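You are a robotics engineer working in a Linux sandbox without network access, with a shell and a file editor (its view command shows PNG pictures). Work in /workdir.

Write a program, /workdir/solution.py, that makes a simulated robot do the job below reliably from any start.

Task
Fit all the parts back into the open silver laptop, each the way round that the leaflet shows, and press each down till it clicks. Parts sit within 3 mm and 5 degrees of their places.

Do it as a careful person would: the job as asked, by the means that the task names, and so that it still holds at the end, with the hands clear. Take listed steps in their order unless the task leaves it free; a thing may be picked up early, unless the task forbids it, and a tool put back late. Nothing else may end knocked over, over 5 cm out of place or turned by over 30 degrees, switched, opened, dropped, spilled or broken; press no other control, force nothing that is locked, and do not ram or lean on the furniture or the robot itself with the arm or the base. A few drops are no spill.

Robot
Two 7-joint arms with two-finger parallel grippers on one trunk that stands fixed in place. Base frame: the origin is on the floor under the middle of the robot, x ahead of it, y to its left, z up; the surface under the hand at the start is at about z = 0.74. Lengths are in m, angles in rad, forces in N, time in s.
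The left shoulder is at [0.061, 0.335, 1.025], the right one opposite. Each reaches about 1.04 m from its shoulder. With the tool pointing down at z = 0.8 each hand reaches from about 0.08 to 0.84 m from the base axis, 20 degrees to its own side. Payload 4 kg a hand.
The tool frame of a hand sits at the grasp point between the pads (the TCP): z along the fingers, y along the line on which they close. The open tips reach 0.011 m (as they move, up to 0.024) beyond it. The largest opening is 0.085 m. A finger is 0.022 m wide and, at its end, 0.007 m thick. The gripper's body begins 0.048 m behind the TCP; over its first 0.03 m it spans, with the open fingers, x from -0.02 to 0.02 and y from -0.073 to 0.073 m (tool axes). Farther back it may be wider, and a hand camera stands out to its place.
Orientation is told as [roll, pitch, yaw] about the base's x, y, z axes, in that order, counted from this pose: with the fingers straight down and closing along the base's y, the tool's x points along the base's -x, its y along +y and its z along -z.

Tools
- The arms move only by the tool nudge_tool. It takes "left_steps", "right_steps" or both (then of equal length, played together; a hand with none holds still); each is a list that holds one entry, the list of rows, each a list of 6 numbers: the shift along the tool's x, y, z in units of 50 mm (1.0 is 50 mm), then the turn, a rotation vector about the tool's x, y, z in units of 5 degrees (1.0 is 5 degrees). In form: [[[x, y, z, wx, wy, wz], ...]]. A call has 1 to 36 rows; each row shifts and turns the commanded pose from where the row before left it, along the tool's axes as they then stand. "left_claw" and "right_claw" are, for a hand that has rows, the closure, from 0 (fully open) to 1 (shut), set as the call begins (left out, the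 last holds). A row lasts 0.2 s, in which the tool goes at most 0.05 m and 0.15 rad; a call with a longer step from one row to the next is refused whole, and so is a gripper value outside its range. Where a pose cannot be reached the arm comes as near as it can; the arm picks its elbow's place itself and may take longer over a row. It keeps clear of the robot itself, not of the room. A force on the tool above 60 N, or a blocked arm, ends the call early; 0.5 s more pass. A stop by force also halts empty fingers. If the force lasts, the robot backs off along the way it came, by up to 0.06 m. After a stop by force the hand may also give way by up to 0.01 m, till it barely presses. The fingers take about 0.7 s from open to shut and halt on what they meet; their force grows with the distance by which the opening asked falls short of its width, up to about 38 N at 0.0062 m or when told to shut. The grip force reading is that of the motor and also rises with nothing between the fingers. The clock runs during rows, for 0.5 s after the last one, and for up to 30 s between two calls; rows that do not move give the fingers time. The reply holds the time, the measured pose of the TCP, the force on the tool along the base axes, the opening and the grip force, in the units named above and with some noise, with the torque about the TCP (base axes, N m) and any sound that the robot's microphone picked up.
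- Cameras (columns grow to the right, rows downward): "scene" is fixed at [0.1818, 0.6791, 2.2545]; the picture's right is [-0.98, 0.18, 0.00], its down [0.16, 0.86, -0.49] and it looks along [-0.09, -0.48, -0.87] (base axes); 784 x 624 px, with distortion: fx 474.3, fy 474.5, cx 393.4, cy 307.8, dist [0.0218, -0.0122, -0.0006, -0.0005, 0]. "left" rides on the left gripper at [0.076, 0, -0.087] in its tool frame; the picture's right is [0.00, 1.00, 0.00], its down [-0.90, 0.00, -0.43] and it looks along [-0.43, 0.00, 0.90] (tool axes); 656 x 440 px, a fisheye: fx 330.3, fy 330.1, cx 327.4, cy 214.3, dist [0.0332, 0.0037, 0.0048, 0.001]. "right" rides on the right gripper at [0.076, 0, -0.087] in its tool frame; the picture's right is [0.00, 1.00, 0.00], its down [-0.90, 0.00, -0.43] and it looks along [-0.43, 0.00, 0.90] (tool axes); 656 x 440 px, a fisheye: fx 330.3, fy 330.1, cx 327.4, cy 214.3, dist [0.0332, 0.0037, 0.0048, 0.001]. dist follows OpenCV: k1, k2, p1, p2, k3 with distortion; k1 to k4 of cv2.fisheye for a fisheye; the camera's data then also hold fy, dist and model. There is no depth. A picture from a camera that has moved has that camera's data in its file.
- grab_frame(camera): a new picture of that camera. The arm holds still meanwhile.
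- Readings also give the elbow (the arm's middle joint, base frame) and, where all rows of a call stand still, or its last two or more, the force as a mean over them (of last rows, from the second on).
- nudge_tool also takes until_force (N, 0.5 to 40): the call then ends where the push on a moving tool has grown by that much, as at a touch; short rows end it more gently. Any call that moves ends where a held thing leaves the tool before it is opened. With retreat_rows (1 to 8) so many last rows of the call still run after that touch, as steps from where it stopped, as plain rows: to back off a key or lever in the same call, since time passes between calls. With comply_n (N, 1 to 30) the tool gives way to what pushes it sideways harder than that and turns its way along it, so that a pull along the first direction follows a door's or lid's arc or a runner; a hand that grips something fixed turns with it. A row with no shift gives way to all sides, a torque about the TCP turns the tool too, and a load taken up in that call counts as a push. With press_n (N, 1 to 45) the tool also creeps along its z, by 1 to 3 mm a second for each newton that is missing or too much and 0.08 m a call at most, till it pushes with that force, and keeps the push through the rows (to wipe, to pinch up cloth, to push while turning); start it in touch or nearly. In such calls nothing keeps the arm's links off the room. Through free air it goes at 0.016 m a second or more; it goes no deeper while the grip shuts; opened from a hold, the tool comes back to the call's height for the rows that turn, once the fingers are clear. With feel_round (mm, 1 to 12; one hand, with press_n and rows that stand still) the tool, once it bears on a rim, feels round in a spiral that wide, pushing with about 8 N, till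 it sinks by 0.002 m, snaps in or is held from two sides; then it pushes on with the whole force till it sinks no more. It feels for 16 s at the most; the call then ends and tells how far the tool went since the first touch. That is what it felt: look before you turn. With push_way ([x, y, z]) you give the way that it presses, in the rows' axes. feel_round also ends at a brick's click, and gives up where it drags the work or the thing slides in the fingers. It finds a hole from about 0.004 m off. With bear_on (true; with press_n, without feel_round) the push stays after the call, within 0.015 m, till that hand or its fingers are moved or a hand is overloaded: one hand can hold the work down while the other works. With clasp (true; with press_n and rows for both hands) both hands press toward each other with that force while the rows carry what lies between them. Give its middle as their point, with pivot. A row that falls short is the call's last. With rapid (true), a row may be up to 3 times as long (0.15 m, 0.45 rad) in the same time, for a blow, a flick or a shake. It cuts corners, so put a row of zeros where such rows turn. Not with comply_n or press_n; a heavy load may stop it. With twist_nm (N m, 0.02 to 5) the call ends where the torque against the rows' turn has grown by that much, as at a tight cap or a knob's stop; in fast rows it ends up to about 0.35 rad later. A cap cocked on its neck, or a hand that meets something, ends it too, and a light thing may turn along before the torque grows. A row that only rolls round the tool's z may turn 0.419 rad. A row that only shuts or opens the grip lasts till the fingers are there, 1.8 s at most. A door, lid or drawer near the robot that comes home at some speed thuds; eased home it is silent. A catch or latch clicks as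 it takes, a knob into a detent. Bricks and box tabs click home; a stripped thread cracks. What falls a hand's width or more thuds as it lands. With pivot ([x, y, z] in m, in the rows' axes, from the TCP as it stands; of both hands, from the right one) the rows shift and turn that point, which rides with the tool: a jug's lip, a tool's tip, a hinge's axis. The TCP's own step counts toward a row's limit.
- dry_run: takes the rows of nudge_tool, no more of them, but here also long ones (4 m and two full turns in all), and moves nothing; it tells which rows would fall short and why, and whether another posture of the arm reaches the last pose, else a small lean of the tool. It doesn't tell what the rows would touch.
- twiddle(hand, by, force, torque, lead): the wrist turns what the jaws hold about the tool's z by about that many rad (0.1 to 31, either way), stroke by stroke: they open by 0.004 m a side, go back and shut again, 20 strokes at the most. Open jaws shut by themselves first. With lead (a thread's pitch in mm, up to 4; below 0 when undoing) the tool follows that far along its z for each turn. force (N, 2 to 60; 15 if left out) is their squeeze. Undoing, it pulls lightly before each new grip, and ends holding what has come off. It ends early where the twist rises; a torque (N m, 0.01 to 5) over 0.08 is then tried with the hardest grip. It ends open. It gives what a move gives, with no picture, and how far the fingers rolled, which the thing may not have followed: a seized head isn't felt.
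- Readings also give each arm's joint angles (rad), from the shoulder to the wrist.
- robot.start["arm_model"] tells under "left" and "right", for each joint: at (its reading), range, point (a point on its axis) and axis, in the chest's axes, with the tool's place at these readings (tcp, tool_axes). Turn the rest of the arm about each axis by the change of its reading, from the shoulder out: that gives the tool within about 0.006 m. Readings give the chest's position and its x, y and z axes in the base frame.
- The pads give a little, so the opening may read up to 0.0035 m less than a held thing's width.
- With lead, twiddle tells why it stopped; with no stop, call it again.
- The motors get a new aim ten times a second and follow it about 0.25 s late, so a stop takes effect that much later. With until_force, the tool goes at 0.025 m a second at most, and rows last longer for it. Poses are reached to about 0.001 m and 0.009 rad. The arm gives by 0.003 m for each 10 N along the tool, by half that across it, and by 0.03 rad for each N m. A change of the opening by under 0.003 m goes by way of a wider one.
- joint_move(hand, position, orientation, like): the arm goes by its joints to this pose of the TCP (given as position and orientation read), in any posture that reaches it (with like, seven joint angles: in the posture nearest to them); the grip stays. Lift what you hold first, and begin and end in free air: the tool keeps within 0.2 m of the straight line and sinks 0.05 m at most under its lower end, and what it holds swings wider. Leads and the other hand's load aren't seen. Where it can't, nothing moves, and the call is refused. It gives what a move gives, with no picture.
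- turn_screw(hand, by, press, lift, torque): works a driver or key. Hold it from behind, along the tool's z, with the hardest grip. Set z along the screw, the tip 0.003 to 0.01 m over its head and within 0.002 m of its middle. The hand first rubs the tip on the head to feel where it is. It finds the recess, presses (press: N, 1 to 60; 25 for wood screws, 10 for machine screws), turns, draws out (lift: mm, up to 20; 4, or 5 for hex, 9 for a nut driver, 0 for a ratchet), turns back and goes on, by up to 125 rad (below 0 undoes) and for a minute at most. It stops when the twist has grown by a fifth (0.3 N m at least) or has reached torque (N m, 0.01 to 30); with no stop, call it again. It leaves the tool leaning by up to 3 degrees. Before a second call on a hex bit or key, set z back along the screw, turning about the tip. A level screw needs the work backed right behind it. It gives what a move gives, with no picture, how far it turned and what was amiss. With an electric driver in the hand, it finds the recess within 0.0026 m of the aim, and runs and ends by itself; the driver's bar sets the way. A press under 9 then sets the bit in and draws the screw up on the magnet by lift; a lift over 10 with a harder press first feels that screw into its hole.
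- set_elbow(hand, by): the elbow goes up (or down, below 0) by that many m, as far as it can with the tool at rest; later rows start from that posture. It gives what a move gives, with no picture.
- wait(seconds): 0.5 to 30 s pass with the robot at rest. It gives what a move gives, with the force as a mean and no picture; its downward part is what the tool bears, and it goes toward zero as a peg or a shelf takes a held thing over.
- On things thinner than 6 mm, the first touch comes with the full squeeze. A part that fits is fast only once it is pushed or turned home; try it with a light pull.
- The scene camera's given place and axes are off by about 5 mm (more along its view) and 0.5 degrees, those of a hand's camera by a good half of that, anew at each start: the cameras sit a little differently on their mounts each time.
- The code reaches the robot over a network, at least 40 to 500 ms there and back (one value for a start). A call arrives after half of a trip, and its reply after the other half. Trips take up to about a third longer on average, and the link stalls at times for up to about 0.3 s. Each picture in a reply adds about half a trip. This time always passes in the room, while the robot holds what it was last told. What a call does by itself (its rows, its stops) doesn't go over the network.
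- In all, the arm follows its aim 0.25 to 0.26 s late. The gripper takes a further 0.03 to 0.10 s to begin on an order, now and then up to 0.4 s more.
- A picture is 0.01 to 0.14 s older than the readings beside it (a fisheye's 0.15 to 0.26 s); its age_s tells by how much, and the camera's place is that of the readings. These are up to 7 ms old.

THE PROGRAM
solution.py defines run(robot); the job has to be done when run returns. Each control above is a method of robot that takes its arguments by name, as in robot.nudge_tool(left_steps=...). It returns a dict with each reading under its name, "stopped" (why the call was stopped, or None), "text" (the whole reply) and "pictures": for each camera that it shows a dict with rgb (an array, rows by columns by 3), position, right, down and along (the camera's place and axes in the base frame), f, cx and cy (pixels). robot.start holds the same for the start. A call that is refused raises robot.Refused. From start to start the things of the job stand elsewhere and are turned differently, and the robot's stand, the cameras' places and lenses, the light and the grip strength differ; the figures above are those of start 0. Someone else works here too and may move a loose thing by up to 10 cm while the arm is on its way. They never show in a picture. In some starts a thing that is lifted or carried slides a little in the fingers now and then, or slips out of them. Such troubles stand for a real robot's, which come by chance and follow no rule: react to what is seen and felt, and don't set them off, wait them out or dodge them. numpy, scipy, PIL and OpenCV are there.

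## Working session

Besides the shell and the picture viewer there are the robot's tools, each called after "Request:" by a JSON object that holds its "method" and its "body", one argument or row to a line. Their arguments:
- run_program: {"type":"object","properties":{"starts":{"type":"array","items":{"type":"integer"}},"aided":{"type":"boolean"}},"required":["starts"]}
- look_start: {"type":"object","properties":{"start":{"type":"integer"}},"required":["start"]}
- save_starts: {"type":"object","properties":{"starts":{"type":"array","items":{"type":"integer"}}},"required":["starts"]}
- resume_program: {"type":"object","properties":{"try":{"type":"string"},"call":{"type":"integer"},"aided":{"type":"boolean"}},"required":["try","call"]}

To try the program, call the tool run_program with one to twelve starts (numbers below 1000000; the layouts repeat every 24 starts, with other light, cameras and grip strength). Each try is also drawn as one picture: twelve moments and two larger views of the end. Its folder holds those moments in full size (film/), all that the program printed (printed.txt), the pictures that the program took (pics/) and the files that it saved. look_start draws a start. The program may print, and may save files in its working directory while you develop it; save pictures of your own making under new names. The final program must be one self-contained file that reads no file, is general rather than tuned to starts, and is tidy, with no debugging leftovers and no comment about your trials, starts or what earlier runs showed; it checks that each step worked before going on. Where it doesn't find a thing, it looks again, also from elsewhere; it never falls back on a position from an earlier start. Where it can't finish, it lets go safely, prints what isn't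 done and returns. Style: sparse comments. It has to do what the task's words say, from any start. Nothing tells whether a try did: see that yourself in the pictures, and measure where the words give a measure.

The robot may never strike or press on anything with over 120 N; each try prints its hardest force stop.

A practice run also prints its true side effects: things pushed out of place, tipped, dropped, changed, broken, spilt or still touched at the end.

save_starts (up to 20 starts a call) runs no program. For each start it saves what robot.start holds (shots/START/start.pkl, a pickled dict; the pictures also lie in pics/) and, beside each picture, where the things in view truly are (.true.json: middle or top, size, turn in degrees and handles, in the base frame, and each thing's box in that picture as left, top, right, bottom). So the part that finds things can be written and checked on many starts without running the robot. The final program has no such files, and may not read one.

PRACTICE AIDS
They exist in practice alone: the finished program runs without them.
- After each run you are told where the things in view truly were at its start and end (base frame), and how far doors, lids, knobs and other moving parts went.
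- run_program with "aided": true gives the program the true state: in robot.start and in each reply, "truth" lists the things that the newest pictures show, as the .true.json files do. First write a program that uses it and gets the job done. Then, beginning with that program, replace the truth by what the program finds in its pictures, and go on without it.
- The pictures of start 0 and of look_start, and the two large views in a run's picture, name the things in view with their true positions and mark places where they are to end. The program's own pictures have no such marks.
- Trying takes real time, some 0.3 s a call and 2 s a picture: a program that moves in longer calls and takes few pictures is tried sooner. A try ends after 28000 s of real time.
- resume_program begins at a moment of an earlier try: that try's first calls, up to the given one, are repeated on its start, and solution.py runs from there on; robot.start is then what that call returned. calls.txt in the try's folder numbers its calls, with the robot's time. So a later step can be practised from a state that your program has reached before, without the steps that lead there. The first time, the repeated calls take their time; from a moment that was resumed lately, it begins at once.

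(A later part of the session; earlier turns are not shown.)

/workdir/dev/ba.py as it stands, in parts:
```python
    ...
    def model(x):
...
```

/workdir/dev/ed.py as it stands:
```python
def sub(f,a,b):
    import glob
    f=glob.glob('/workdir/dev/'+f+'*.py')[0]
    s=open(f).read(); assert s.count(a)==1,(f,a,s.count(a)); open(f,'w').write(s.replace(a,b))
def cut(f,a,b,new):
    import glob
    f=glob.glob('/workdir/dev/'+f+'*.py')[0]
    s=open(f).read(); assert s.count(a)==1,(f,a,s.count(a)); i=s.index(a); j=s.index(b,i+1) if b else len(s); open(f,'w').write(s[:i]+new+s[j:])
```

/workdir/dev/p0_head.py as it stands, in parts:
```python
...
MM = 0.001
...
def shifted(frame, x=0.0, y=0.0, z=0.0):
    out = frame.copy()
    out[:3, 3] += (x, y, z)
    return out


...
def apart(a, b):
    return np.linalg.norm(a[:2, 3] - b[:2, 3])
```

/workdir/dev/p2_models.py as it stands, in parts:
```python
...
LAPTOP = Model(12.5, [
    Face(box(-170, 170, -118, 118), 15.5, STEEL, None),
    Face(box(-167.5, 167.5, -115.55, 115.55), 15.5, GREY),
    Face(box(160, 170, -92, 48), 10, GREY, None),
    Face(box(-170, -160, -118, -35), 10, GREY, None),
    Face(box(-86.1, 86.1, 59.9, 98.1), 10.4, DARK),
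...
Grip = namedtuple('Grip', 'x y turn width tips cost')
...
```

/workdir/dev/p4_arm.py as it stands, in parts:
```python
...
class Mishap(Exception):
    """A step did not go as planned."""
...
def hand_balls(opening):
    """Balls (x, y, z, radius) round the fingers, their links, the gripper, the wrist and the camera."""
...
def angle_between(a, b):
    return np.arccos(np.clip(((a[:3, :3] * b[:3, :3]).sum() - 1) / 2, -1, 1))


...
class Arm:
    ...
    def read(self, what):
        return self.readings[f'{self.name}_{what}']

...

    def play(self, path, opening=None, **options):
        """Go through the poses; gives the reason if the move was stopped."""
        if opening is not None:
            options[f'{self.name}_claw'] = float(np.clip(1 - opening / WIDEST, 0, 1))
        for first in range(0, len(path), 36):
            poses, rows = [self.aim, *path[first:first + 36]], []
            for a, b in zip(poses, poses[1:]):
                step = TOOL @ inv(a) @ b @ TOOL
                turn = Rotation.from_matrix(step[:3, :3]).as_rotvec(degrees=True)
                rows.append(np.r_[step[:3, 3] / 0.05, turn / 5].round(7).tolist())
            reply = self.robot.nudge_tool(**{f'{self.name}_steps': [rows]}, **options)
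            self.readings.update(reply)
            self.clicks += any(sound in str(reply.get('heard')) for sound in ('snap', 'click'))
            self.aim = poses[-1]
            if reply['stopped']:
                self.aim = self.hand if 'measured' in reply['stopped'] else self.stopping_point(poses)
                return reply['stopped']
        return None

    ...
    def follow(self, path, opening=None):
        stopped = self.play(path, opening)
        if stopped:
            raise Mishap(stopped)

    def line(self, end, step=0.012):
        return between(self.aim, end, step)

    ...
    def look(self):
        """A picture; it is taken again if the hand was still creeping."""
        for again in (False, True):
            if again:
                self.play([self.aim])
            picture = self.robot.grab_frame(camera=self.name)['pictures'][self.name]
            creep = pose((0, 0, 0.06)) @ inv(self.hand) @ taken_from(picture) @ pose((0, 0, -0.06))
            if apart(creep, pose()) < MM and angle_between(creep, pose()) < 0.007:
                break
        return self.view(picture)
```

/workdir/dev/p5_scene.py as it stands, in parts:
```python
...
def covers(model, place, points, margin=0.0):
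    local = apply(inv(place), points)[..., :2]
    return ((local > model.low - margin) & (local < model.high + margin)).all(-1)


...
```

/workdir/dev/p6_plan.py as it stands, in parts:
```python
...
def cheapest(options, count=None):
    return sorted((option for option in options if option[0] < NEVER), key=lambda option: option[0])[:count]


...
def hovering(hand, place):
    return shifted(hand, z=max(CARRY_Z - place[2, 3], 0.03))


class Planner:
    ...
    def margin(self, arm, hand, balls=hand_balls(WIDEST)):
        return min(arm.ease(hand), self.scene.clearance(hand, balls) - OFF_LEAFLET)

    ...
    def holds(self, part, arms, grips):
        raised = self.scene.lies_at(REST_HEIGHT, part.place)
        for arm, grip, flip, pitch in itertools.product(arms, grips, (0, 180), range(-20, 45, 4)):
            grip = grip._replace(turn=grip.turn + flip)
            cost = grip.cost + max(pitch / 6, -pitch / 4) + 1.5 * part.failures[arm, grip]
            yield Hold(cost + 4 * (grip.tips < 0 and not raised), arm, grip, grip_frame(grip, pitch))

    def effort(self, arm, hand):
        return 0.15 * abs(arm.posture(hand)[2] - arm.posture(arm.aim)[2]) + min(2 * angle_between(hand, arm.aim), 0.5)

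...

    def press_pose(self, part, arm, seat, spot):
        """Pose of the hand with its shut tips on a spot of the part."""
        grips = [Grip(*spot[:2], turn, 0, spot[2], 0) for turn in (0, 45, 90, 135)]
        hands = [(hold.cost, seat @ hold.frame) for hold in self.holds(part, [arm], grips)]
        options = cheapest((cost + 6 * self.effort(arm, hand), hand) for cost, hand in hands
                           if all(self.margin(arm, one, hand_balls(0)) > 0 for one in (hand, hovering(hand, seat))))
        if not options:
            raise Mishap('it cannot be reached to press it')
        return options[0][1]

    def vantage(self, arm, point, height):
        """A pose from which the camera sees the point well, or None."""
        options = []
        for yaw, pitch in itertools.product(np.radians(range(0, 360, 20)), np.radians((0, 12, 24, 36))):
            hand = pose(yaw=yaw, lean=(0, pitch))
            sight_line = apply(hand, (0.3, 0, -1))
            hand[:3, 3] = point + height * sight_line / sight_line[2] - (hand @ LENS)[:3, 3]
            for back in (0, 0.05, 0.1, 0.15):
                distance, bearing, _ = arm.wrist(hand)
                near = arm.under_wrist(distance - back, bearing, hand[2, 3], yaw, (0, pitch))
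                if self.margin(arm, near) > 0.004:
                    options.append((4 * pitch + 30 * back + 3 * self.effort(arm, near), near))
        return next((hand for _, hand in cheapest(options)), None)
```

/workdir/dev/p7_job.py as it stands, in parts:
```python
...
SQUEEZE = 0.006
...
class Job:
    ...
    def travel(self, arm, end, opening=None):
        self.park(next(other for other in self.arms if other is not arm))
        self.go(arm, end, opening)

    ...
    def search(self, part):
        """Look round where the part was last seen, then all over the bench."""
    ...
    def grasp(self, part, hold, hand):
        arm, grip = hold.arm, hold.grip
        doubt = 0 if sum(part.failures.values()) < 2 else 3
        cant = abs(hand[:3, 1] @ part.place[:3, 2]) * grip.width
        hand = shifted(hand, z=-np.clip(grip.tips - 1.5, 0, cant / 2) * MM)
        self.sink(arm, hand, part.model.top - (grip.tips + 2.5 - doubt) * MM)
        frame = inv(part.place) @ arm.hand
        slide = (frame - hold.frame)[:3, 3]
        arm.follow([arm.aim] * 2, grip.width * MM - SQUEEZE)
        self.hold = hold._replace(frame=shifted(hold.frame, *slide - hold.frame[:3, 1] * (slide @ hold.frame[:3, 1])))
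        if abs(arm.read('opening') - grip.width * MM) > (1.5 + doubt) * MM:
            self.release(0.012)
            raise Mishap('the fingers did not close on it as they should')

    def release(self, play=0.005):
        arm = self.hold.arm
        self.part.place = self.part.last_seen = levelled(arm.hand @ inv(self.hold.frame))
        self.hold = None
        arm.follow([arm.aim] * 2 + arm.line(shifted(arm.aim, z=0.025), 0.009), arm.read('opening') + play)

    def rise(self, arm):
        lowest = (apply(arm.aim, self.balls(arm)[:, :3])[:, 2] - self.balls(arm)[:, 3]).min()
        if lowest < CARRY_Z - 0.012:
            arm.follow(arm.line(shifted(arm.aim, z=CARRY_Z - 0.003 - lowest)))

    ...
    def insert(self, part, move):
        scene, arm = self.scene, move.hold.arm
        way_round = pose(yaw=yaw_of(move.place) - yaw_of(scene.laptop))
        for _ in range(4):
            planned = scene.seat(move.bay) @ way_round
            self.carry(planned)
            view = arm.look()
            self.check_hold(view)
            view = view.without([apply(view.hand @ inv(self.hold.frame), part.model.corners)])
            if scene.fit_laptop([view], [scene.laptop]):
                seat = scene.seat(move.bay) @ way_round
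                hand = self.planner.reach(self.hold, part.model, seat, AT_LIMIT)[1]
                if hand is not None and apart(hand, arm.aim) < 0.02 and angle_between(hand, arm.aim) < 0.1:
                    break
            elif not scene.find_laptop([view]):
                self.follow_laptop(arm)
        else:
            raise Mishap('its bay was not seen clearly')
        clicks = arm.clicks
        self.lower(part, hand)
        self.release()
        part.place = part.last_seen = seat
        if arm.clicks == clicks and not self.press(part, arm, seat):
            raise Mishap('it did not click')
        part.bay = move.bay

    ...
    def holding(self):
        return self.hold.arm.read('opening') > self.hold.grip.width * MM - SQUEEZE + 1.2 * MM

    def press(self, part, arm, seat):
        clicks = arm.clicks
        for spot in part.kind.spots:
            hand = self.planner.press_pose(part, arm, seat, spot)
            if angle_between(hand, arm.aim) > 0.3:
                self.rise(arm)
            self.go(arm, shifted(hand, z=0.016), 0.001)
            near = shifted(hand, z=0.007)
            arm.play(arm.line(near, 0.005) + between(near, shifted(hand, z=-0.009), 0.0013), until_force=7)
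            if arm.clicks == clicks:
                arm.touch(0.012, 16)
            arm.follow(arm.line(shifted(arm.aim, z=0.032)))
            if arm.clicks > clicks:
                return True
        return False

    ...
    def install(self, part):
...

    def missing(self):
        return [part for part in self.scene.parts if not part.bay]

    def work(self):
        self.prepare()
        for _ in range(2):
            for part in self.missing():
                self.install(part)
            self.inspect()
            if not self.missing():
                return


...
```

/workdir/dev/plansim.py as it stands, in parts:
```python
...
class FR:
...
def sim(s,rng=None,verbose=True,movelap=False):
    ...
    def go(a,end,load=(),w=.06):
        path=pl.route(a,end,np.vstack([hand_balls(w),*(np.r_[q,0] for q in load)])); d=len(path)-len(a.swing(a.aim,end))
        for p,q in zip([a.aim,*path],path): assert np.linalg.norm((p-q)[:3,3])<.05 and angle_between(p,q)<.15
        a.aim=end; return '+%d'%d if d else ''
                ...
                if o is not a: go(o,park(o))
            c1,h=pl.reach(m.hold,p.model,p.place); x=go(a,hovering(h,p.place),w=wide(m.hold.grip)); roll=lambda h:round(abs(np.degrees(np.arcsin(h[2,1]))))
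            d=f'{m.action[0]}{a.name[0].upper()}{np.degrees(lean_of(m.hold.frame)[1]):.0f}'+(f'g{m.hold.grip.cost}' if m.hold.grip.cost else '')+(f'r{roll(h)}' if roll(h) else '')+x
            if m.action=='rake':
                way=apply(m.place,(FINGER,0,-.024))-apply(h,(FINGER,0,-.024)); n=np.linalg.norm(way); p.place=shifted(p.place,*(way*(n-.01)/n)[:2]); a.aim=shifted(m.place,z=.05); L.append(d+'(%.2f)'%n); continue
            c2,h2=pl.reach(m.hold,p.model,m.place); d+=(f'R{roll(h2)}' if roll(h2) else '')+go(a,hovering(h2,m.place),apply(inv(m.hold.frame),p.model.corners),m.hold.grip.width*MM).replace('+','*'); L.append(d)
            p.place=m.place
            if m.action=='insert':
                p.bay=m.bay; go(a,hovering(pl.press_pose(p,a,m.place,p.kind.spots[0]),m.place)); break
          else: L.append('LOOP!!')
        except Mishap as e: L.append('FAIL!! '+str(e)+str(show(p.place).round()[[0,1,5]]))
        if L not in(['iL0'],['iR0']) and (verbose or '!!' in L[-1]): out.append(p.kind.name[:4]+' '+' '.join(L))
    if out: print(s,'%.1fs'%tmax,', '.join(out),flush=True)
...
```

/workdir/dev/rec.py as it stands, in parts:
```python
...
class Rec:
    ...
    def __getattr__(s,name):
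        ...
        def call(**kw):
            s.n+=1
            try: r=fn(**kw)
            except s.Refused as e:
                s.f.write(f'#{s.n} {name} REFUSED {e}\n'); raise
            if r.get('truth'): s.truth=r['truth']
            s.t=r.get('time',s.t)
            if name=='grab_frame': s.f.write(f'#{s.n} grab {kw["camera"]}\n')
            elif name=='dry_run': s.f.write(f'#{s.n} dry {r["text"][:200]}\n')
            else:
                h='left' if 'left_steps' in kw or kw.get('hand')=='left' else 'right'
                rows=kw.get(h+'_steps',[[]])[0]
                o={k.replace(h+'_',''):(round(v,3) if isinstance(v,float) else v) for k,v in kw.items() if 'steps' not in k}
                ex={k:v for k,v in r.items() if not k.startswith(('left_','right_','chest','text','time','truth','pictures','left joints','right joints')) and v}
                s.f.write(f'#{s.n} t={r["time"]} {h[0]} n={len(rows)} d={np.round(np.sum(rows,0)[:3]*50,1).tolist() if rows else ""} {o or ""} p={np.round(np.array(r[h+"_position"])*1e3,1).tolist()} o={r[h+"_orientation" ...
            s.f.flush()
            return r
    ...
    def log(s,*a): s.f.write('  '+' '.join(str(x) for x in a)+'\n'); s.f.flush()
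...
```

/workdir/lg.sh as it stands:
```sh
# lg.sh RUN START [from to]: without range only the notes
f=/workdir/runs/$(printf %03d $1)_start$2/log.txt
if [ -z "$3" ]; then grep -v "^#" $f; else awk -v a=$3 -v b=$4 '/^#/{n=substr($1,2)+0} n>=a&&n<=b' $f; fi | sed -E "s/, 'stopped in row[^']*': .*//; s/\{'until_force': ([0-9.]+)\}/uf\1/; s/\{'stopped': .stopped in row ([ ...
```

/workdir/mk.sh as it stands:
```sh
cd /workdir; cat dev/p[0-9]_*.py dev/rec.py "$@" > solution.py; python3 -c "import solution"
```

```bash
cd /workdir && grep -h "left the tool'" runs/01[1-7]_*/log.txt | sed -E 's/^(#[0-9]+) t=[0-9.]+ (.) (n=[0-9]+).* p=\[[-0-9.]+, [-0-9.]+, ([0-9.]+)\].* (w=[0-9.]+ g=[-0-9.]+).*/\1 \2 \3 z=\4 \5/' | tr '\n' ';'; echo; grep -h -o "'heard': '[^']*'" runs/01[1-7]_*/log.txt | sort | uniq -c; python3 dev/st.py 17 2>&1 | cut -c1-170
```

```text
      5 'heard': 'pop'
    396 'heard': 'snap'
      1 'heard': 'thud'
1200 survey 0.82char23 close 0.74char108 hand 0.8batt187 lap 0.9batt187 cal 0.89 insp 0.86 F (6, 'heat54')
1203 survey 0.42ram162,0.44ram365,0.44ram75 close 0.0ram60 hand 0.99heat46 lap 0.89fan33 cal 0.92 insp  F (6, 'heat48')
1205 survey 0.79wifi23 close 0.75char98 hand 0.79batt186 lap 0.82spea154 cal 0.92 insp 0.86 F (3, 'spea168') fan35:1.3/2.2
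1206 survey 0.72spea23 close 0.73batt168 hand 0.88batt174 lap 0.81batt174 cal 0.93 insp 0.82 F (7, 'heat48')
1212 survey 0.81cloc23 close 0.67port122,0.69char105,0.72batt166 hand 0.9batt178 lap 0.92fan31 cal 0.89 insp 0.89 F (2, 'port130')
1215 survey 0.81wifi23 close 0.61batt163,0.65batt169 hand 0.86ram56 lap 0.86fan32 cal 0.94 insp 0.89 F (5, 'heat47')
1217 survey 0.8wifi23 close 0.66cloc68,0.71char96 hand 0.72heat45 lap 0.88spea149 cal 0.9 insp 0.81 F (3, 'port115')
1219 survey 0.83wifi23 close 0.7char112 hand 0.79heat62 lap 0.91spea177 cal 0.92 insp 0.88 F (6, 'spea179')
1220 survey 0.84spea23 close 0.79wifi77 hand 0.88batt171 lap 0.89fan31 cal 0.91 insp 0.89 F (6, 'batt172')
1221 survey 0.78char23 close 0.65char88 hand 0.88batt153 lap 0.89char93 cal 0.84 insp 0.79 F (3, 'spea143')
1222 survey 0.77wifi23 close 0.8char95 hand 0.82char100 lap 0.86batt167 cal 0.89 insp 0.85 F (7, 'heat46')
1223 survey 0.81wifi23 close 0.35char102,0.66char92,0.71cloc65 hand 0.85wifi85 lap 0.84batt172 cal 0.91 insp 0.84 F (3, 'spea141')
```

```bash
cd /workdir && grep -h "^#.*left the tool" runs/01[1-7]_*/log.txt | sed -E 's/^(#[0-9]+) t=[0-9.]+ (.) (n=[0-9]+).* p=\[[-0-9.]+, [-0-9.]+, ([0-9.]+)\].* (w=[0-9.]+ g=[-0-9.]+).*/\3 z=\4 \5/' | tr '\n' ';'; echo; grep -l "'pop'" runs/01[1-7]_*/log.txt; grep -h -B1 -A2 "'pop'" runs/01[1-7]_*/log.txt | sed -E "s/ j=\[[^]]*\]//; s/ o=\[[^]]*\]//; s/'stopped.*(, 'heard)/STOP\1/; s/t=[0-9.]+ //" | cut -c1-190; sh lg.sh 17 1223 | grep -A8 "== charg" | head -12; sh lg.sh 17 1215 | grep -A1 "== batt"
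```

```text
n=12 z=815.7 w=0.0239 g=0.1;n=12 z=818.3 w=0.0307 g=0.0;n=16 z=816.7 w=0.0163 g=0.1;n=8 z=817.1 w=0.0533 g=1.3;n=20 z=818.6 w=0.0147 g=0.1;n=36 z=815.3 w=0.0299 g=0.1;n=22 z=799.5 w=0.0234 g=0.0;n=9 z=816.1 w=0.0475 g=0.0;n=27 z=846.8 w=0.0402 g=0.1;n=8 z=816.8 w=0.0502 g=0.1;n=8 z=823.0 w=0.0105 g=0.1;n=5 z=814.1 w=0.0484 g=0.0;n=4 z=816.0 w=0.0504 g=0.1;n=8 z=818.8 w=0.0302 g=0.0;n=16 z=821.4 w=0.0151 g=0.0;n=19 z=816.7 w=0.0499 g=0.1;n=29 z=817.1 w=0.0294 g=0.1;n=15 z=816.6 w=0.0399 g=0.1;n=2 z=776.7 w=0.03 g=18.2;n=7 z=817.9 w=0.0305 g=0.0;n=23 z=788.7 w=0.0483 g=0.1;n=23 z=791.0 w=0.0107 g=0.1;n=8 z=817.2 w=0.0021 g=0.0;
runs/014_start15/log.txt
runs/014_start20/log.txt
runs/015_start57/log.txt
runs/017_start1217/log.txt
runs/017_start1223/log.txt
  lower clicks 8 (0 -0.3 0.8 0.1 0.1 -0.1)
#189 r n=5 d=[1.7, 0.0, -24.9] {'claw': 0.682} p=[731.4, -105.1, 803.4] F=[0.2, 0.8, -1.4] w=0.0271 g=0.1 {'heard': 'pop'}
#190 r n=1 d=[0.8, 0.0, -11.9]  p=[730.7, -104.9, 817.5] F=[-0.5, -0.3, -0.4] w=0.0271 g=0.1 
  install speaker done at call 190 t=436.3
--
  lower clicks 4 (-0.4 -0.3 -0.1 -0.1 -0.2 0)
#97 r n=5 d=[0.0, 0.0, -25.0] {'claw': 0.748} p=[542.6, -114.3, 809.5] F=[-0.9, 0.8, -0.8] w=0.022 g=0.1 {'heard': 'pop'}
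  install charging board done at call 97 t=223.1
  next_move == port board insert right cost 0.8 w=36 frame (6.5 0 26 0) to (465.7 -117.3 753.6 -82.9)
--
  lower clicks 3 (0.3 0.5 0.5 0.1 0.1 -0.3)
#137 l n=5 d=[0.0, 0.0, -25.0] {'claw': 0.681} p=[415.9, -153.2, 803.6] F=[0.3, -0.6, 0.3] w=0.0268 g=0.0 {'heard': 'pop'}
#138 l n=2 d=[0.0, 0.0, -12.8]  p=[415.9, -152.8, 816.4] F=[0.5, -0.1, -0.2] w=0.0268 g=0.1 
  install speaker done at call 138 t=317.2
--
  lower clicks 4 (-0.2 -0.1 0.6 -0.1)
#164 l n=5 d=[0.0, 0.0, -25.0] {'claw': 0.687} p=[421.2, -103.5, 803.6] F=[0.3, 0.7, -0.8] w=0.0268 g=0.0 {'heard': 'pop'}
#165 l n=2 d=[0.0, 0.0, -12.7]  p=[421.2, -104.8, 816.7] F=[-0.7, 0.1, 0.6] w=0.0268 g=0.2 
  install speaker done at call 165 t=398.9
--
  lower clicks 4 (0 0.3 0.2 -0.2 -0.3 -0.1)
#142 l n=5 d=[0.0, 0.0, -25.0] {'claw': 0.687} p=[356.7, 101.7, 803.2] F=[0.5, 0.2, 0.5] w=0.0271 g=0.0 {'heard': 'pop'}
#143 l n=2 d=[0.0, 0.0, -13.4]  p=[356.9, 101.8, 816.9] F=[-0.9, -0.6, -0.1] w=0.0271 g=0.2 
  install speaker done at call 143 t=341.3
  == charging board shift right cost 3.5 w=16.5 frame (4.2 0 29.3 -90) to (440 -260 740 -89.8)
  see charging board r=0.02 0.66 (654.7 -269.6 754 -90.8) 
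  grasp w=0.0165 (4.2 0.3 29.4 -90)
  == charging board insert left cost 0.5 w=16.5 frame (4.2 0 29.3 -90) to (638.9 159.1 753.6 24.9)
  see charging board r=0.02 0.35 (421.4 -240.5 740 131.4) 
  grasp w=0.0162 (4.2 0.8 29.6 -90)
  check_hold 0.98 0.98 (4.2 1.6 29.6 -90) -> (640.6 159.7 793.5 0 -0.4 24.9) 
  fit_laptop 0.91 (512.1 78.5 740 24.7)
  lower clicks 3 (0.1 0.1 0.2 0.1 -0.1 0.1)
  install charging board done at call 110 t=258.0
  == port board insert right cost 2.3 w=36 frame (5.1 0 27.3 0 8 180) to (669 89 753.6 24.7)
  see port board r=0.02 0.78 (570.6 -268.6 754 -90.7) 
  == battery rake left cost 7.7 w=70.0 frame (0 -42.6 22.4 0 20 90) to (821.2 264.6 761.6 0 12 -168.8)
  see battery r=0.02 0.61 (838.8 263.2 754.5 -3.8 6 105.3) 
  == battery shift left cost 5.0 w=46 frame (1.8 0 26.9 0 12 0) to (770 310 740 101.2)
  see battery r=0.02 0.65 (792.6 258.7 740 100.4) 
--
  == battery insert left cost 1.5 w=46 frame (-0.6 0 25.8 0 -4 0) to (714 27 750.6 -86.2)
  see battery r=0.02 0.96 (770.5 310.1 740 102) 
```

```bash
cd /workdir && grep -h -B3 "'pop'" runs/01[1-7]_*/log.txt | grep "^#" | grep -v creep | sed -E "s/ j=\[[^]]*\]//; s/ o=\[[^]]*\]//; s/'stopped.*(, 'heard)/STOP\1/; s/\{'stopped.*/STOP/; s/, /,/g" | cut -c1-170; python3 - <<'P'
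import re,glob,collections,numpy as np
R=collections.defaultdict(list)
for f in glob.glob('/workdir/runs/01[3-7]_*/log.txt'):
    L=open(f).read().split('\n')
    for i,l in enumerate(L):
        if m:=re.search(r'== (.*?) (insert|shift|rake).* w=([\d.]+)',l): k=m[1]+m[3]
        if l.startswith('  lower') and "'claw'" in L[i+1] and 'snap' in L[i-1]:
            F=eval(re.search(r'F=(\[.*?\])',L[i-1])[1]); t=[float(re.search(r't=([\d.]+)',x)[1]) for x in (L[i-1],L[i+1])]
            R[k].append((np.hypot(*F[:2]),F[2],t[1]-t[0],'pop' in L[i+1]))
for k,v in R.items():
    v=np.array(v); print(k,len(v),'Fxy',v[:,0].mean().round(1),v[:,0].max().round(1),'Fz',v[:,1].min(),v[:,1].mean().round(1),v[:,1].max(),'pops',v[:,3].sum())
P
grep -m3 -i "heard\|snap\|pop" runs/017_start1223/calls.txt | cut -c1-200
```

```text
#188 t=433.4 r n=24 d=[-3.1,-2.1,48.2] {'until_force': 3} p=[730.5,-104.1,779.4] F=[2.0,1.4,-0.8] w=0.022 g=26.6 {STOP,'heard': 'snap','stopped in row 20 (right hand)': "
#189 t=435.3 r n=5 d=[1.7,0.0,-24.9] {'claw': 0.682} p=[731.4,-105.1,803.4] F=[0.2,0.8,-1.4] w=0.0271 g=0.1 {'heard': 'pop'}
#96 t=221.2 r n=23 d=[0.6,0.2,45.3] {'until_force': 3} p=[542.1,-113.5,783.4] F=[-1.3,1.8,-2.6] w=0.0164 g=26.5 {STOP,'heard': 'snap','stopped in row 18 (right hand)': "t
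#97 t=223.1 r n=5 d=[0.0,0.0,-25.0] {'claw': 0.748} p=[542.6,-114.3,809.5] F=[-0.9,0.8,-0.8] w=0.022 g=0.1 {'heard': 'pop'}
#136 t=314.0 l n=24 d=[0.0,-0.5,48.3] {'until_force': 3} p=[417.4,-153.3,778.0] F=[1.3,-1.2,-2.0] w=0.0221 g=16.5 {STOP,'heard': 'snap','stopped in row 19 (left hand)': "
#137 t=316.0 l n=5 d=[0.0,0.0,-25.0] {'claw': 0.681} p=[415.9,-153.2,803.6] F=[0.3,-0.6,0.3] w=0.0268 g=0.0 {'heard': 'pop'}
#163 t=395.8 l n=24 d=[-0.0,0.0,48.4] {'until_force': 3} p=[421.4,-104.6,778.1] F=[1.9,-0.6,-1.4] w=0.0216 g=25.7 {STOP,'heard': 'snap','stopped in row 20 (left hand)': "
#164 t=397.7 l n=5 d=[0.0,0.0,-25.0] {'claw': 0.687} p=[421.2,-103.5,803.6] F=[0.3,0.7,-0.8] w=0.0268 g=0.0 {'heard': 'pop'}
#141 t=338.5 l n=24 d=[0.1,-0.0,48.5] {'until_force': 3} p=[356.6,101.7,777.4] F=[-1.8,-0.9,-2.6] w=0.0216 g=24.3 {STOP,'heard': 'snap','stopped in row 18 (left hand)': "
#142 t=340.3 l n=5 d=[0.0,0.0,-25.0] {'claw': 0.687} p=[356.7,101.7,803.2] F=[0.5,0.2,0.5] w=0.0271 g=0.0 {'heard': 'pop'}
fan56 25 Fxy 1.2 2.9 Fz -2.8 -1.4 0.9 pops 0.0
charging board16.5 30 Fxy 1.1 2.4 Fz -2.9 -0.8 1.2 pops 1.0
port board17 1 Fxy 0.4 0.4 Fz -1.7 -1.7 -1.7 pops 0.0
disk54 21 Fxy 1.3 3.1 Fz -3.0 -1.3 0.0 pops 0.0
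speaker22 51 Fxy 1.3 4.2 Fz -3.1 -0.6 5.2 pops 4.0
battery46 7 Fxy 1.6 2.4 Fz -5.0 -2.6 5.1 pops 0.0
port board36 33 Fxy 1.0 3.1 Fz -3.7 -0.8 2.2 pops 0.0
heat pipe8 23 Fxy 1.1 3.1 Fz -1.0 2.3 6.5 pops 0.0
charging board13.2 4 Fxy 1.3 2.4 Fz -2.0 -1.0 1.0 pops 0.0
speaker44 4 Fxy 1.4 3.3 Fz -1.3 -0.8 -0.3 pops 0.0
```

```bash
cd /workdir && for f in runs/01[3-7]_*/log.txt; do grep -c "'snap'" $f; done | sort | uniq -c; cd dev && python3 - <<'P'
from ed import *
sub('p4','''            self.readings.update(reply)
            self.clicks += any(sound in str(reply.get('heard')) for sound in ('snap', 'click'))
''','''            self.readings.update(self.listen(reply))
''')
sub('p4','''    def play(self''','''    def listen(self, reply):
        """Count the catches that took, less those that popped open."""
        sounds = str(reply.get('heard'))
        self.clicks += ('snap' in sounds or 'click' in sounds) - ('pop' in sounds)
        return reply

    def play(self''')
sub('p4',"picture = self.robot.grab_frame(camera=self.name)['pictures'][self.name]","picture = self.listen(self.robot.grab_frame(camera=self.name))['pictures'][self.name]")
cut('p6','''    def press_pose(''','''
    def vantage''','''    def press_pose(self, part, spot):
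        """An arm, and the pose of its hand with the shut tips on a spot of the part."""
        options = []
        for hold in self.holds(part, self.arms, [Grip(*spot[:2], turn, 0, spot[2], 0) for turn in (0, 45, 90, 135)]):
            arm, hand = hold.arm, part.place @ hold.frame
            if all(self.margin(arm, one, hand_balls(0)) > 0 for one in (hand, hovering(hand, part.place))):
                options.append((hold.cost + 6 * self.effort(arm, hand) + 10 * apart(arm.aim, hand), arm, hand))
        if not options:
            raise Mishap('it cannot be reached to press it')
        return cheapest(options)[0][1:]
''')
sub('p7','arm.follow([arm.aim] * 2, grip.width * MM - SQUEEZE)','arm.play([arm.aim] * 2, grip.width * MM - SQUEEZE)')
sub('p7','''        arm.follow([arm.aim] * 2 + arm.line(shifted(arm.aim, z=0.025), 0.009), arm.read('opening') + play)
''','''        arm.play([arm.aim] * 3, arm.read('opening') + play)
        arm.follow(arm.line(shifted(arm.aim, z=0.025), 0.009))
''')
sub('p7','''        if arm.clicks == clicks and not self.press(part, arm, seat):''','''        if arm.clicks <= clicks and not self.press(part):''')
cut('p7','''    def press(self''','''            self.go(arm, shifted(hand, z=0.016)''','''    def press(self, part):
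        """Press the part with the shut finger tips; tells whether it clicked."""
        for spot in part.kind.spots:
            arm, hand = self.planner.press_pose(part, spot)
            clicks = arm.clicks
            if angle_between(hand, arm.aim) > 0.3 or apart(hand, arm.aim) > 0.07:
                self.rise(arm)
                self.travel(arm, hovering(hand, part.place), 0.001)
''')
sub('p7','''            for part in self.missing():
                self.install(part)
''','''            for part in self.missing():
                self.install(part)
            self.secure()
''')
sub('p7','''    def missing(self):''','''    def secure(self):
        """If a catch has popped open again, press the parts until it clicks."""
        for part in self.scene.parts:
            if sum(arm.clicks for arm in self.arms) < len(self.scene.parts):
                with contextlib.suppress(Mishap):
                    self.press(part)

    def missing(self):''')
sub('plansim','go(a,hovering(pl.press_pose(p,a,m.place,p.kind.spots[0]),m.place))','b,h=pl.press_pose(p,p.kind.spots[0]); L+=["OTHER"]*(b is not a); go(b,hovering(h,m.place))')
sub('rec',"""grab {kw["camera"]}\\n""","""grab {kw["camera"]} {r.get("heard") or ""}\\n""")
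P
cat > drop.py <<'P'
import random as _rnd
_carry=Job.carry; _follow=Arm.follow; _D=dict(on=False,n=0)
def _c(self,place):
    if not _D['n']: _rnd.seed(float(self.arms[0].balance[0]))
    _D['n']+=1
    small=self.part.model.radius<0.04
    _D['on']=sum(self.part.failures.values())<2 and _rnd.random()<(0.75 if small else 0.45); _D['job']=self
    try: return _carry(self,place)
    finally: _D['on']=False
def _f(self,path,opening=None):
    if _D['on'] and len(path)>7 and _D['job'].hold.arm is self:
        _D['on']=False; j=_D['job']
        over=[k for k,h in enumerate(path[:-2]) if covers(LAPTOP,j.scene.laptop,h[:3,3],0.03)] or range(1,len(path)-2)
        k=max(1,_rnd.choice(over if _rnd.random()<.7 else range(1,len(path)-2)))
        _follow(self,path[:k-1]) if k>1 else 0
        self.play(path[k-1:k+1],self.read('opening')+0.002); self.play([self.aim],j.hold.grip.width*MM-SQUEEZE)
        if not j.holding(): raise Mishap('TEST DROP')
        path=path[k+1:]
    return _follow(self,path,opening)
Job.carry=_c; Arm.follow=_f
import builtins as _b
def print(s): 
    if 'TEST DROP' not in s: _b.print(s[:70])
P
sh ../mk.sh dev/drop.py; python3 plansim.py | grep -E "OTHER|!!| r[LR]" | cut -c1-200
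```

```text
     34 11
      1 2
      1 9
2 0.3s batt rL40+1(0.18) iL0
12 0.3s spea iL0r2, batt rL28(0.12) iL0
15 0.4s spea sL0 iR4, batt rL20(0.05) sL12 iL0R2
```

Request:
{"method": "run_program", "body": {
  "starts": [2401,2407,2409,2414,2418,2421],
  "aided": true
}}

```text
start 2401: the program ran to its end; ended at 882 s after 433 calls; force stops 0; side effects: none; picture: runs/018_start2401/film.png
truly, at the start (base frame, m): silver laptop middle [0.521, 0.025, 0.75], turned -179.0 degrees; blower fan middle [0.443, 0.204, 0.745], turned 31.0 degrees; copper heat pipe middle [0.613, 0.259, 0.744], turned -90.0 degrees; laptop ram board middle [0.501, -0.242, 0.756], turned -113.0 degrees; wifi module middle [0.587, -0.259, 0.756], turned -113.0 degrees; yellow clock cell middle [0.568, -0.303, 0.757], turned -113.0 degrees; slim disk middle [0.724, -0.387, 0.744], turned 4.0 degrees; blue port board middle [0.471, -0.316, 0.758], turned -113.0 degrees; charging board middle [0.548, -0.349, 0.76], turned -113.0 degrees; flat battery middle [0.778, 0.268, 0.745], turned -91.0 degrees; laptop speaker middle [0.557, 0.395, 0.745], turned -84.0 degrees; laptop speaker middle [0.325, 0.227, 0.745], turned 4.0 degrees; pink parts rest middle [0.523, -0.286, 0.747], turned -113.0 degrees
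truly, at the end (base frame, m): silver laptop middle [0.521, 0.025, 0.75], turned -179.0 degrees; blower fan middle [0.632, 0.103, 0.756], turned -179.0 degrees; copper heat pipe middle [0.609, 0.079, 0.759], turned -179.0 degrees; laptop ram board middle [0.56, 0.0, 0.759], turned -179.0 degrees; wifi module middle [0.474, 0.087, 0.757], turned -179.0 degrees; yellow clock cell middle [0.428, 0.088, 0.756], turned 25.0 degrees; slim disk middle [0.441, 0.016, 0.756], turned -179.0 degrees; blue port board middle [0.373, 0.079, 0.758], turned -179.0 degrees; charging board middle [0.373, 0.003, 0.76], turned -179.0 degrees; flat battery middle [0.523, -0.054, 0.756], turned -179.0 degrees; laptop speaker middle [0.391, -0.063, 0.756], turned 1.0 degrees; laptop speaker middle [0.655, -0.058, 0.756], turned 1.0 degrees; cooler fan middle [0.523, 0.638, 0.753], turned -90.0 degrees; finned heat sink middle [0.543, 0.54, 0.763], turned -90.0 degrees; power module middle [0.543, 0.462, 0.766], turned -90.0 degrees; processor middle [0.603, 0.65, 0.756], turned -90.0 degrees
ram board: the fingers did not close on it as they should
ram board: the fingers did not close on it as they should
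ram board: stopped in row 32 (right hand): the held thing left the too
speaker: the fingers did not close on it as they should
All parts have clicked home.

start 2407: the program crashed; ended at 498 s after 246 calls; force stops 0; side effects: none; picture: runs/018_start2407/film.png
truly, at the start (base frame, m): silver laptop middle [0.478, -0.028, 0.75], turned 12.0 degrees; blower fan middle [0.399, 0.23, 0.745], turned 93.0 degrees; copper heat pipe middle [0.644, 0.214, 0.744], turned -90.0 degrees; laptop ram board middle [0.471, -0.381, 0.756], turned -68.0 degrees; wifi module middle [0.543, -0.332, 0.756], turned -68.0 degrees; yellow clock cell middle [0.562, -0.376, 0.757], turned -68.0 degrees; slim disk middle [0.57, -0.23, 0.744], turned -16.0 degrees; blue port board middle [0.503, -0.454, 0.758], turned -68.0 degrees; charging board middle [0.581, -0.422, 0.76], turned -68.0 degrees; flat battery middle [0.787, 0.187, 0.745], turned -69.0 degrees; laptop speaker middle [0.531, 0.208, 0.745], turned 127.0 degrees; laptop speaker middle [0.577, 0.346, 0.745], turned 27.0 degrees; pink parts rest middle [0.518, -0.396, 0.747], turned -68.0 degrees; black video plug middle [0.625, -0.665, 0.745], turned -90.0 degrees; leaflet middle [0.789, -0.163, 0.873], turned -91.0 degrees
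truly, at the end (base frame, m): silver laptop middle [0.478, -0.027, 0.75], turned 12.0 degrees; blower fan middle [0.384, -0.124, 0.756], turned 12.0 degrees; copper heat pipe middle [0.402, -0.096, 0.759], turned 12.0 degrees; laptop ram board middle [0.436, -0.009, 0.759], turned 11.0 degrees; wifi module middle [0.536, -0.079, 0.757], turned 12.0 degrees; yellow clock cell middle [0.581, -0.071, 0.756], turned -109.0 degrees; slim disk middle [0.57, -0.23, 0.744], turned -16.0 degrees; blue port board middle [0.638, -0.137, 0.754], turned 5.0 degrees; charging board middle [0.62, 0.022, 0.76], turned 12.0 degrees; flat battery middle [0.787, 0.187, 0.745], turned -69.0 degrees; laptop speaker middle [0.531, 0.208, 0.745], turned 127.0 degrees; laptop speaker middle [0.577, 0.346, 0.745], turned 27.0 degrees; leaflet middle [0.789, -0.163, 0.873], turned -91.0 degrees; pink parts rest middle [0.518, -0.396, 0.747], turned -68.0 degrees; black video plug middle [0.625, -0.665, 0.745], turned -90.0 degrees
ram board: the fingers did not close on it as they should
ram board: the fingers did not close on it as they should
ram board: it sits askew in the fingers
ram board: the fingers did not close on it as they should
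port board: the fingers did not close on it as they should
Traceback (most recent call last):
  File "solution.py", line 1545, in run
    _R[0]=Rec(robot); _run(_R[0])
                      ~~~~^^^^^^^
  File "solution.py", line 1462, in run
    job.work()
    ~~~~~~~~^^
  File "solution.py", line 1452, in work
    self.install(part)
    ~~~~~~~~~~~~^^^^^^
  File "solution.py", line 1509, in w
    try: r=fn(*a,**k)
           ~~^^^^^^^^
  File "solution.py", line 1430, in install
    self.advance(part)
    ~~~~~~~~~~~~^^^^^^
  File "solution.py", line 1509, in w
    try: r=fn(*a,**k)
           ~~^^^^^^^^
  File "solution.py", line 1393, in advance
    move, hand = self.approach(part)
                 ~~~~~~~~~~~~~^^^^^^
  File "solution.py", line 1186, in approach
    self.travel(arm, hovering(hand, planned), wide(move.hold.grip))
                     ~~~~~~~~^^^^^^^^^^^^^^^
  File "solution.py", line 883, in hovering
    return shifted(hand, z=max(CARRY_Z - place[2, 3], 0.03))
  File "solution.py", line 37, in shifted
    out = frame.copy()
          ^^^^^^^^^^
AttributeError: 'NoneType' object has no attribute 'copy'

start 2409: the program ran to its end; ended at 1039 s after 387 calls; force stops 1, the hardest at 65 N; side effects: none; picture: runs/018_start2409/film.png
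truly, at the start (base frame, m): silver laptop middle [0.527, -0.04, 0.75], turned -167.0 degrees; blower fan middle [0.476, 0.322, 0.745], turned -164.0 degrees; copper heat pipe middle [0.637, 0.233, 0.744], turned -100.0 degrees; laptop ram board middle [0.42, -0.274, 0.756], turned -94.0 degrees; wifi module middle [0.507, -0.262, 0.756], turned -94.0 degrees; yellow clock cell middle [0.503, -0.31, 0.757], turned -94.0 degrees; slim disk middle [0.6, -0.273, 0.744], turned -64.0 degrees; blue port board middle [0.416, -0.354, 0.758], turned -94.0 degrees; charging board middle [0.5, -0.36, 0.76], turned -94.0 degrees; flat battery middle [0.808, 0.284, 0.745], turned -147.0 degrees; laptop speaker middle [0.5, 0.198, 0.745], turned -108.0 degrees; laptop speaker middle [0.403, 0.213, 0.745], turned 165.0 degrees; pink parts rest middle [0.455, -0.308, 0.747], turned -94.0 degrees; power module middle [0.543, 0.412, 0.766], turned -90.0 degrees; red ram stick middle [0.685, 0.408, 0.763], turned -90.0 degrees; finned heat sink middle [0.543, 0.49, 0.763], turned -90.0 degrees
truly, at the end (base frame, m): silver laptop middle [0.527, -0.04, 0.75], turned -167.0 degrees; blower fan middle [0.619, 0.059, 0.756], turned -167.0 degrees; copper heat pipe middle [0.602, 0.03, 0.759], turned -168.0 degrees; laptop ram board middle [0.57, -0.057, 0.759], turned -167.0 degrees; wifi module middle [0.507, -0.262, 0.756], turned -94.0 degrees; yellow clock cell middle [0.486, -0.145, 0.754], turned 150.0 degrees; slim disk middle [0.6, -0.273, 0.744], turned -64.0 degrees; blue port board middle [0.416, -0.354, 0.758], turned -94.0 degrees; charging board middle [0.5, -0.36, 0.76], turned -94.0 degrees; flat battery middle [0.808, 0.284, 0.745], turned -147.0 degrees;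 laptop speaker middle [0.5, 0.198, 0.745], turned -108.0 degrees; laptop speaker middle [0.403, 0.213, 0.745], turned 165.0 degrees; cooler fan middle [0.523, 0.588, 0.753], turned -90.0 degrees; finned heat sink middle [0.543, 0.49, 0.763], turned -90.0 degrees; processor middle [0.603, 0.6, 0.756], turned -90.0 degrees; power module middle [0.543, 0.412, 0.766], turned -90.0 degrees
ram board: the fingers met something on the way down
ram board: the fingers met something on the way down
ram board: the fingers met something on the way down
ram board: the fingers met something on the way down
ram board: the fingers met something on the way down
ram board: the fingers met something on the way down
ram board: the fingers met something on the way down
ram board: the fingers met something on the way down
ram board: the fingers met something on the way down
clock cell: it was not seen clearly
clock cell: the fingers did not close on it as they should
clock cell: it was not seen clearly
clock cell: the fingers met something on the way down
clock cell: it was not seen clearly
clock cell: it was not seen clearly
clock cell: it was not seen clearly
clock cell: stopped in row 18 (right hand): the force on the tool pass
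clock cell: stopped in row 4 (right hand): the arm was blocked; the co
clock cell: stopped in row 5 (right hand): the arm was blocked (hand o
clock cell: stopped in row 5 (right hand): the arm was blocked; the co
clock cell: stopped in row 4 (right hand): the arm was blocked (hand o
Stopping: the clock cell could not be fitted
Not fitted: clock cell, wifi module, charging board, port board, disk,

start 2414: the program ran to its end; ended at 1708 s after 592 calls; force stops 0; side effects: none; picture: runs/018_start2414/film.png
truly, at the start (base frame, m): silver laptop middle [0.594, -0.088, 0.75], turned 91.0 degrees; blower fan middle [0.487, 0.148, 0.745], turned -140.0 degrees; copper heat pipe middle [0.654, 0.217, 0.744], turned -82.0 degrees; laptop ram board middle [0.547, -0.391, 0.756], turned -59.0 degrees; wifi module middle [0.611, -0.331, 0.756], turned -59.0 degrees; yellow clock cell middle [0.636, -0.372, 0.757], turned -59.0 degrees; slim disk middle [0.796, -0.401, 0.744], turned -67.0 degrees; blue port board middle [0.59, -0.458, 0.758], turned -59.0 degrees; charging board middle [0.662, -0.414, 0.76], turned -59.0 degrees; flat battery middle [0.688, 0.345, 0.745], turned 0.0 degrees; laptop speaker middle [0.781, 0.089, 0.745], turned -100.0 degrees; laptop speaker middle [0.54, 0.289, 0.745], turned -118.0 degrees; pink parts rest middle [0.596, -0.398, 0.747], turned -59.0 degrees; power module middle [0.593, 0.412, 0.766], turned -90.0 degrees
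truly, at the end (base frame, m): silver laptop middle [0.594, -0.088, 0.75], turned 91.0 degrees; blower fan middle [0.671, -0.199, 0.756], turned 90.0 degrees; copper heat pipe middle [0.647, -0.176, 0.759], turned 91.0 degrees; laptop ram board middle [0.568, -0.126, 0.759], turned 91.0 degrees; wifi module middle [0.634, -0.15, 0.756], turned 86.0 degrees; yellow clock cell middle [0.657, 0.005, 0.756], turned -26.0 degrees; slim disk middle [0.796, -0.401, 0.744], turned -67.0 degrees; blue port board middle [0.59, -0.458, 0.758], turned -59.0 degrees; flat battery middle [0.688, 0.345, 0.745], turned 0.0 degrees; laptop speaker middle [0.781, 0.089, 0.745], turned -100.0 degrees; laptop speaker middle [0.54, 0.289, 0.745], turned -118.0 degrees; cooler fan middle [0.573, 0.588, 0.753], turned -90.0 degrees; finned heat sink middle [0.593, 0.49, 0.763], turned -90.0 degrees; processor middle [0.653, 0.6, 0.756], turned -90.0 degrees; power module middle [0.593, 0.412, 0.766], turned -90.0 degrees; pink parts rest middle [0.596, -0.398, 0.747], turned -59.0 degrees
heat pipe: it did not click
wifi module: it was not found
wifi module: it was not found
wifi module: it was not found
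wifi module: it was not found
wifi module: it was not found
wifi module: it was not found
wifi module: it was not found
wifi module: it was not found
wifi module: it was not found
wifi module: it was not found
wifi module: it was not found
wifi module: it was not found
Stopping: the wifi module could not be fitted
Not fitted: wifi module, charging board, port board, disk, speaker, sp

start 2418: the program ran to its end; ended at 1720 s after 677 calls; force stops 0; side effects: none; picture: runs/018_start2418/film.png
truly, at the start (base frame, m): silver laptop middle [0.564, 0.023, 0.75], turned 176.0 degrees; blower fan middle [0.579, 0.226, 0.745], turned -86.0 degrees; copper heat pipe middle [0.603, 0.394, 0.744], turned -73.0 degrees; laptop ram board middle [0.448, -0.229, 0.756], turned -56.0 degrees; wifi module middle [0.51, -0.166, 0.756], turned -56.0 degrees; yellow clock cell middle [0.536, -0.206, 0.757], turned -56.0 degrees; slim disk middle [0.767, -0.235, 0.744], turned -24.0 degrees; blue port board middle [0.494, -0.294, 0.758], turned -56.0 degrees; charging board middle [0.564, -0.248, 0.76], turned -56.0 degrees; flat battery middle [0.742, 0.391, 0.745], turned -86.0 degrees; laptop speaker middle [0.447, 0.286, 0.745], turned 61.0 degrees; laptop speaker middle [0.855, 0.372, 0.745], turned 147.0 degrees; pink parts rest middle [0.498, -0.234, 0.747], turned -56.0 degrees; power module middle [0.543, 0.562, 0.766], turned -90.0 degrees; leaflet middle [0.892, 0.084, 0.873], turned -89.0 degrees
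truly, at the end (base frame, m): silver laptop middle [0.564, 0.023, 0.75], turned 176.0 degrees; blower fan middle [0.681, 0.091, 0.756], turned 176.0 degrees; copper heat pipe middle [0.656, 0.069, 0.759], turned 176.0 degrees; laptop ram board middle [0.6, -0.005, 0.759], turned 176.0 degrees; wifi module middle [0.523, 0.089, 0.757], turned 176.0 degrees; yellow clock cell middle [0.477, 0.094, 0.756], turned 62.0 degrees; slim disk middle [0.484, 0.021, 0.756], turned 175.0 degrees; blue port board middle [0.422, 0.09, 0.758], turned 176.0 degrees; charging board middle [0.414, 0.015, 0.76], turned 175.0 degrees; flat battery middle [0.742, 0.391, 0.745], turned -86.0 degrees; laptop speaker middle [0.427, -0.044, 0.758], turned 174.0 degrees; laptop speaker middle [0.855, 0.372, 0.745], turned 147.0 degrees; finned heat sink middle [0.543, 0.64, 0.763], turned -90.0 degrees; power module middle [0.543, 0.562, 0.766], turned -90.0 degrees; cooler fan middle [0.523, 0.738, 0.753], turned -90.0 degrees; processor middle [0.603, 0.75, 0.756], turned -90.0 degrees
wifi module: the fingers did not close on it as they should
wifi module: the fingers did not close on it as they should
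wifi module: the fingers did not close on it as they should
speaker: it was not found
speaker: it was not found
speaker: it was not found
speaker: it was not found
speaker: it was not found
speaker: it was not found
speaker: it was not found
speaker: it was not found
speaker: it was not found
speaker: it was not found
speaker: it was not found
speaker: it was not found
speaker: it was not found
Stopping: the speaker could not be fitted
Not fitted: speaker, speaker, battery

start 2421: the program ran to its end; ended at 2194 s after 762 calls; force stops 0; side effects: none; picture: runs/018_start2421/film.png
truly, at the start (base frame, m): silver laptop middle [0.585, -0.028, 0.75], turned -89.0 degrees; blower fan middle [0.812, 0.262, 0.745], turned -8.0 degrees; copper heat pipe middle [0.627, 0.303, 0.744], turned -103.0 degrees; laptop ram board middle [0.527, -0.303, 0.756], turned -110.0 degrees; wifi module middle [0.614, -0.316, 0.756], turned -110.0 degrees; yellow clock cell middle [0.598, -0.361, 0.757], turned -110.0 degrees; slim disk middle [0.726, -0.406, 0.744], turned 55.0 degrees; blue port board middle [0.502, -0.379, 0.758], turned -110.0 degrees; charging board middle [0.581, -0.408, 0.76], turned -110.0 degrees; flat battery middle [0.447, 0.304, 0.745], turned 1.0 degrees; laptop speaker middle [0.376, -0.036, 0.745], turned 122.0 degrees; laptop speaker middle [0.558, 0.18, 0.745], turned -160.0 degrees; pink parts rest middle [0.552, -0.346, 0.747], turned -110.0 degrees
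truly, at the end (base frame, m): silver laptop middle [0.583, -0.028, 0.75], turned -89.0 degrees; blower fan middle [0.506, 0.084, 0.756], turned -90.0 degrees; copper heat pipe middle [0.53, 0.061, 0.759], turned -90.0 degrees; laptop ram board middle [0.609, 0.011, 0.759], turned -90.0 degrees; wifi module middle [0.565, -0.128, 0.754], turned 63.0 degrees; yellow clock cell middle [0.52, -0.12, 0.756], turned 96.0 degrees; slim disk middle [0.726, -0.406, 0.744], turned 55.0 degrees; blue port board middle [0.502, -0.379, 0.758], turned -110.0 degrees; charging board middle [0.581, -0.408, 0.76], turned -110.0 degrees; flat battery middle [0.447, 0.304, 0.745], turned 1.0 degrees; laptop speaker middle [0.376, -0.036, 0.745], turned 122.0 degrees; laptop speaker middle [0.557, 0.186, 0.745], turned -161.0 degrees; cooler fan middle [0.523, 0.638, 0.753], turned -90.0 degrees; finned heat sink middle [0.543, 0.54, 0.763], turned -90.0 degrees; power module middle [0.543, 0.462, 0.766], turned -90.0 degrees; processor middle [0.603, 0.65, 0.756], turned -90.0 degrees
fan: the fingers met something on the way down
ram board: the fingers did not close on it as they should
ram board: it did not click
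ram board: the fingers did not close on it as they should
wifi module: it was not found
wifi module: it was not found
wifi module: it was not found
wifi module: it was not found
wifi module: it was not found
wifi module: it was not found
wifi module: it was not found
wifi module: it was not found
wifi module: it was not found
wifi module: it was not found
wifi module: it was not found
wifi module: it was not found
wifi module: it was not found
Stopping: the wifi module could not be fitted
Not fitted: wifi module, charging board, port board, disk, speaker, sp
```

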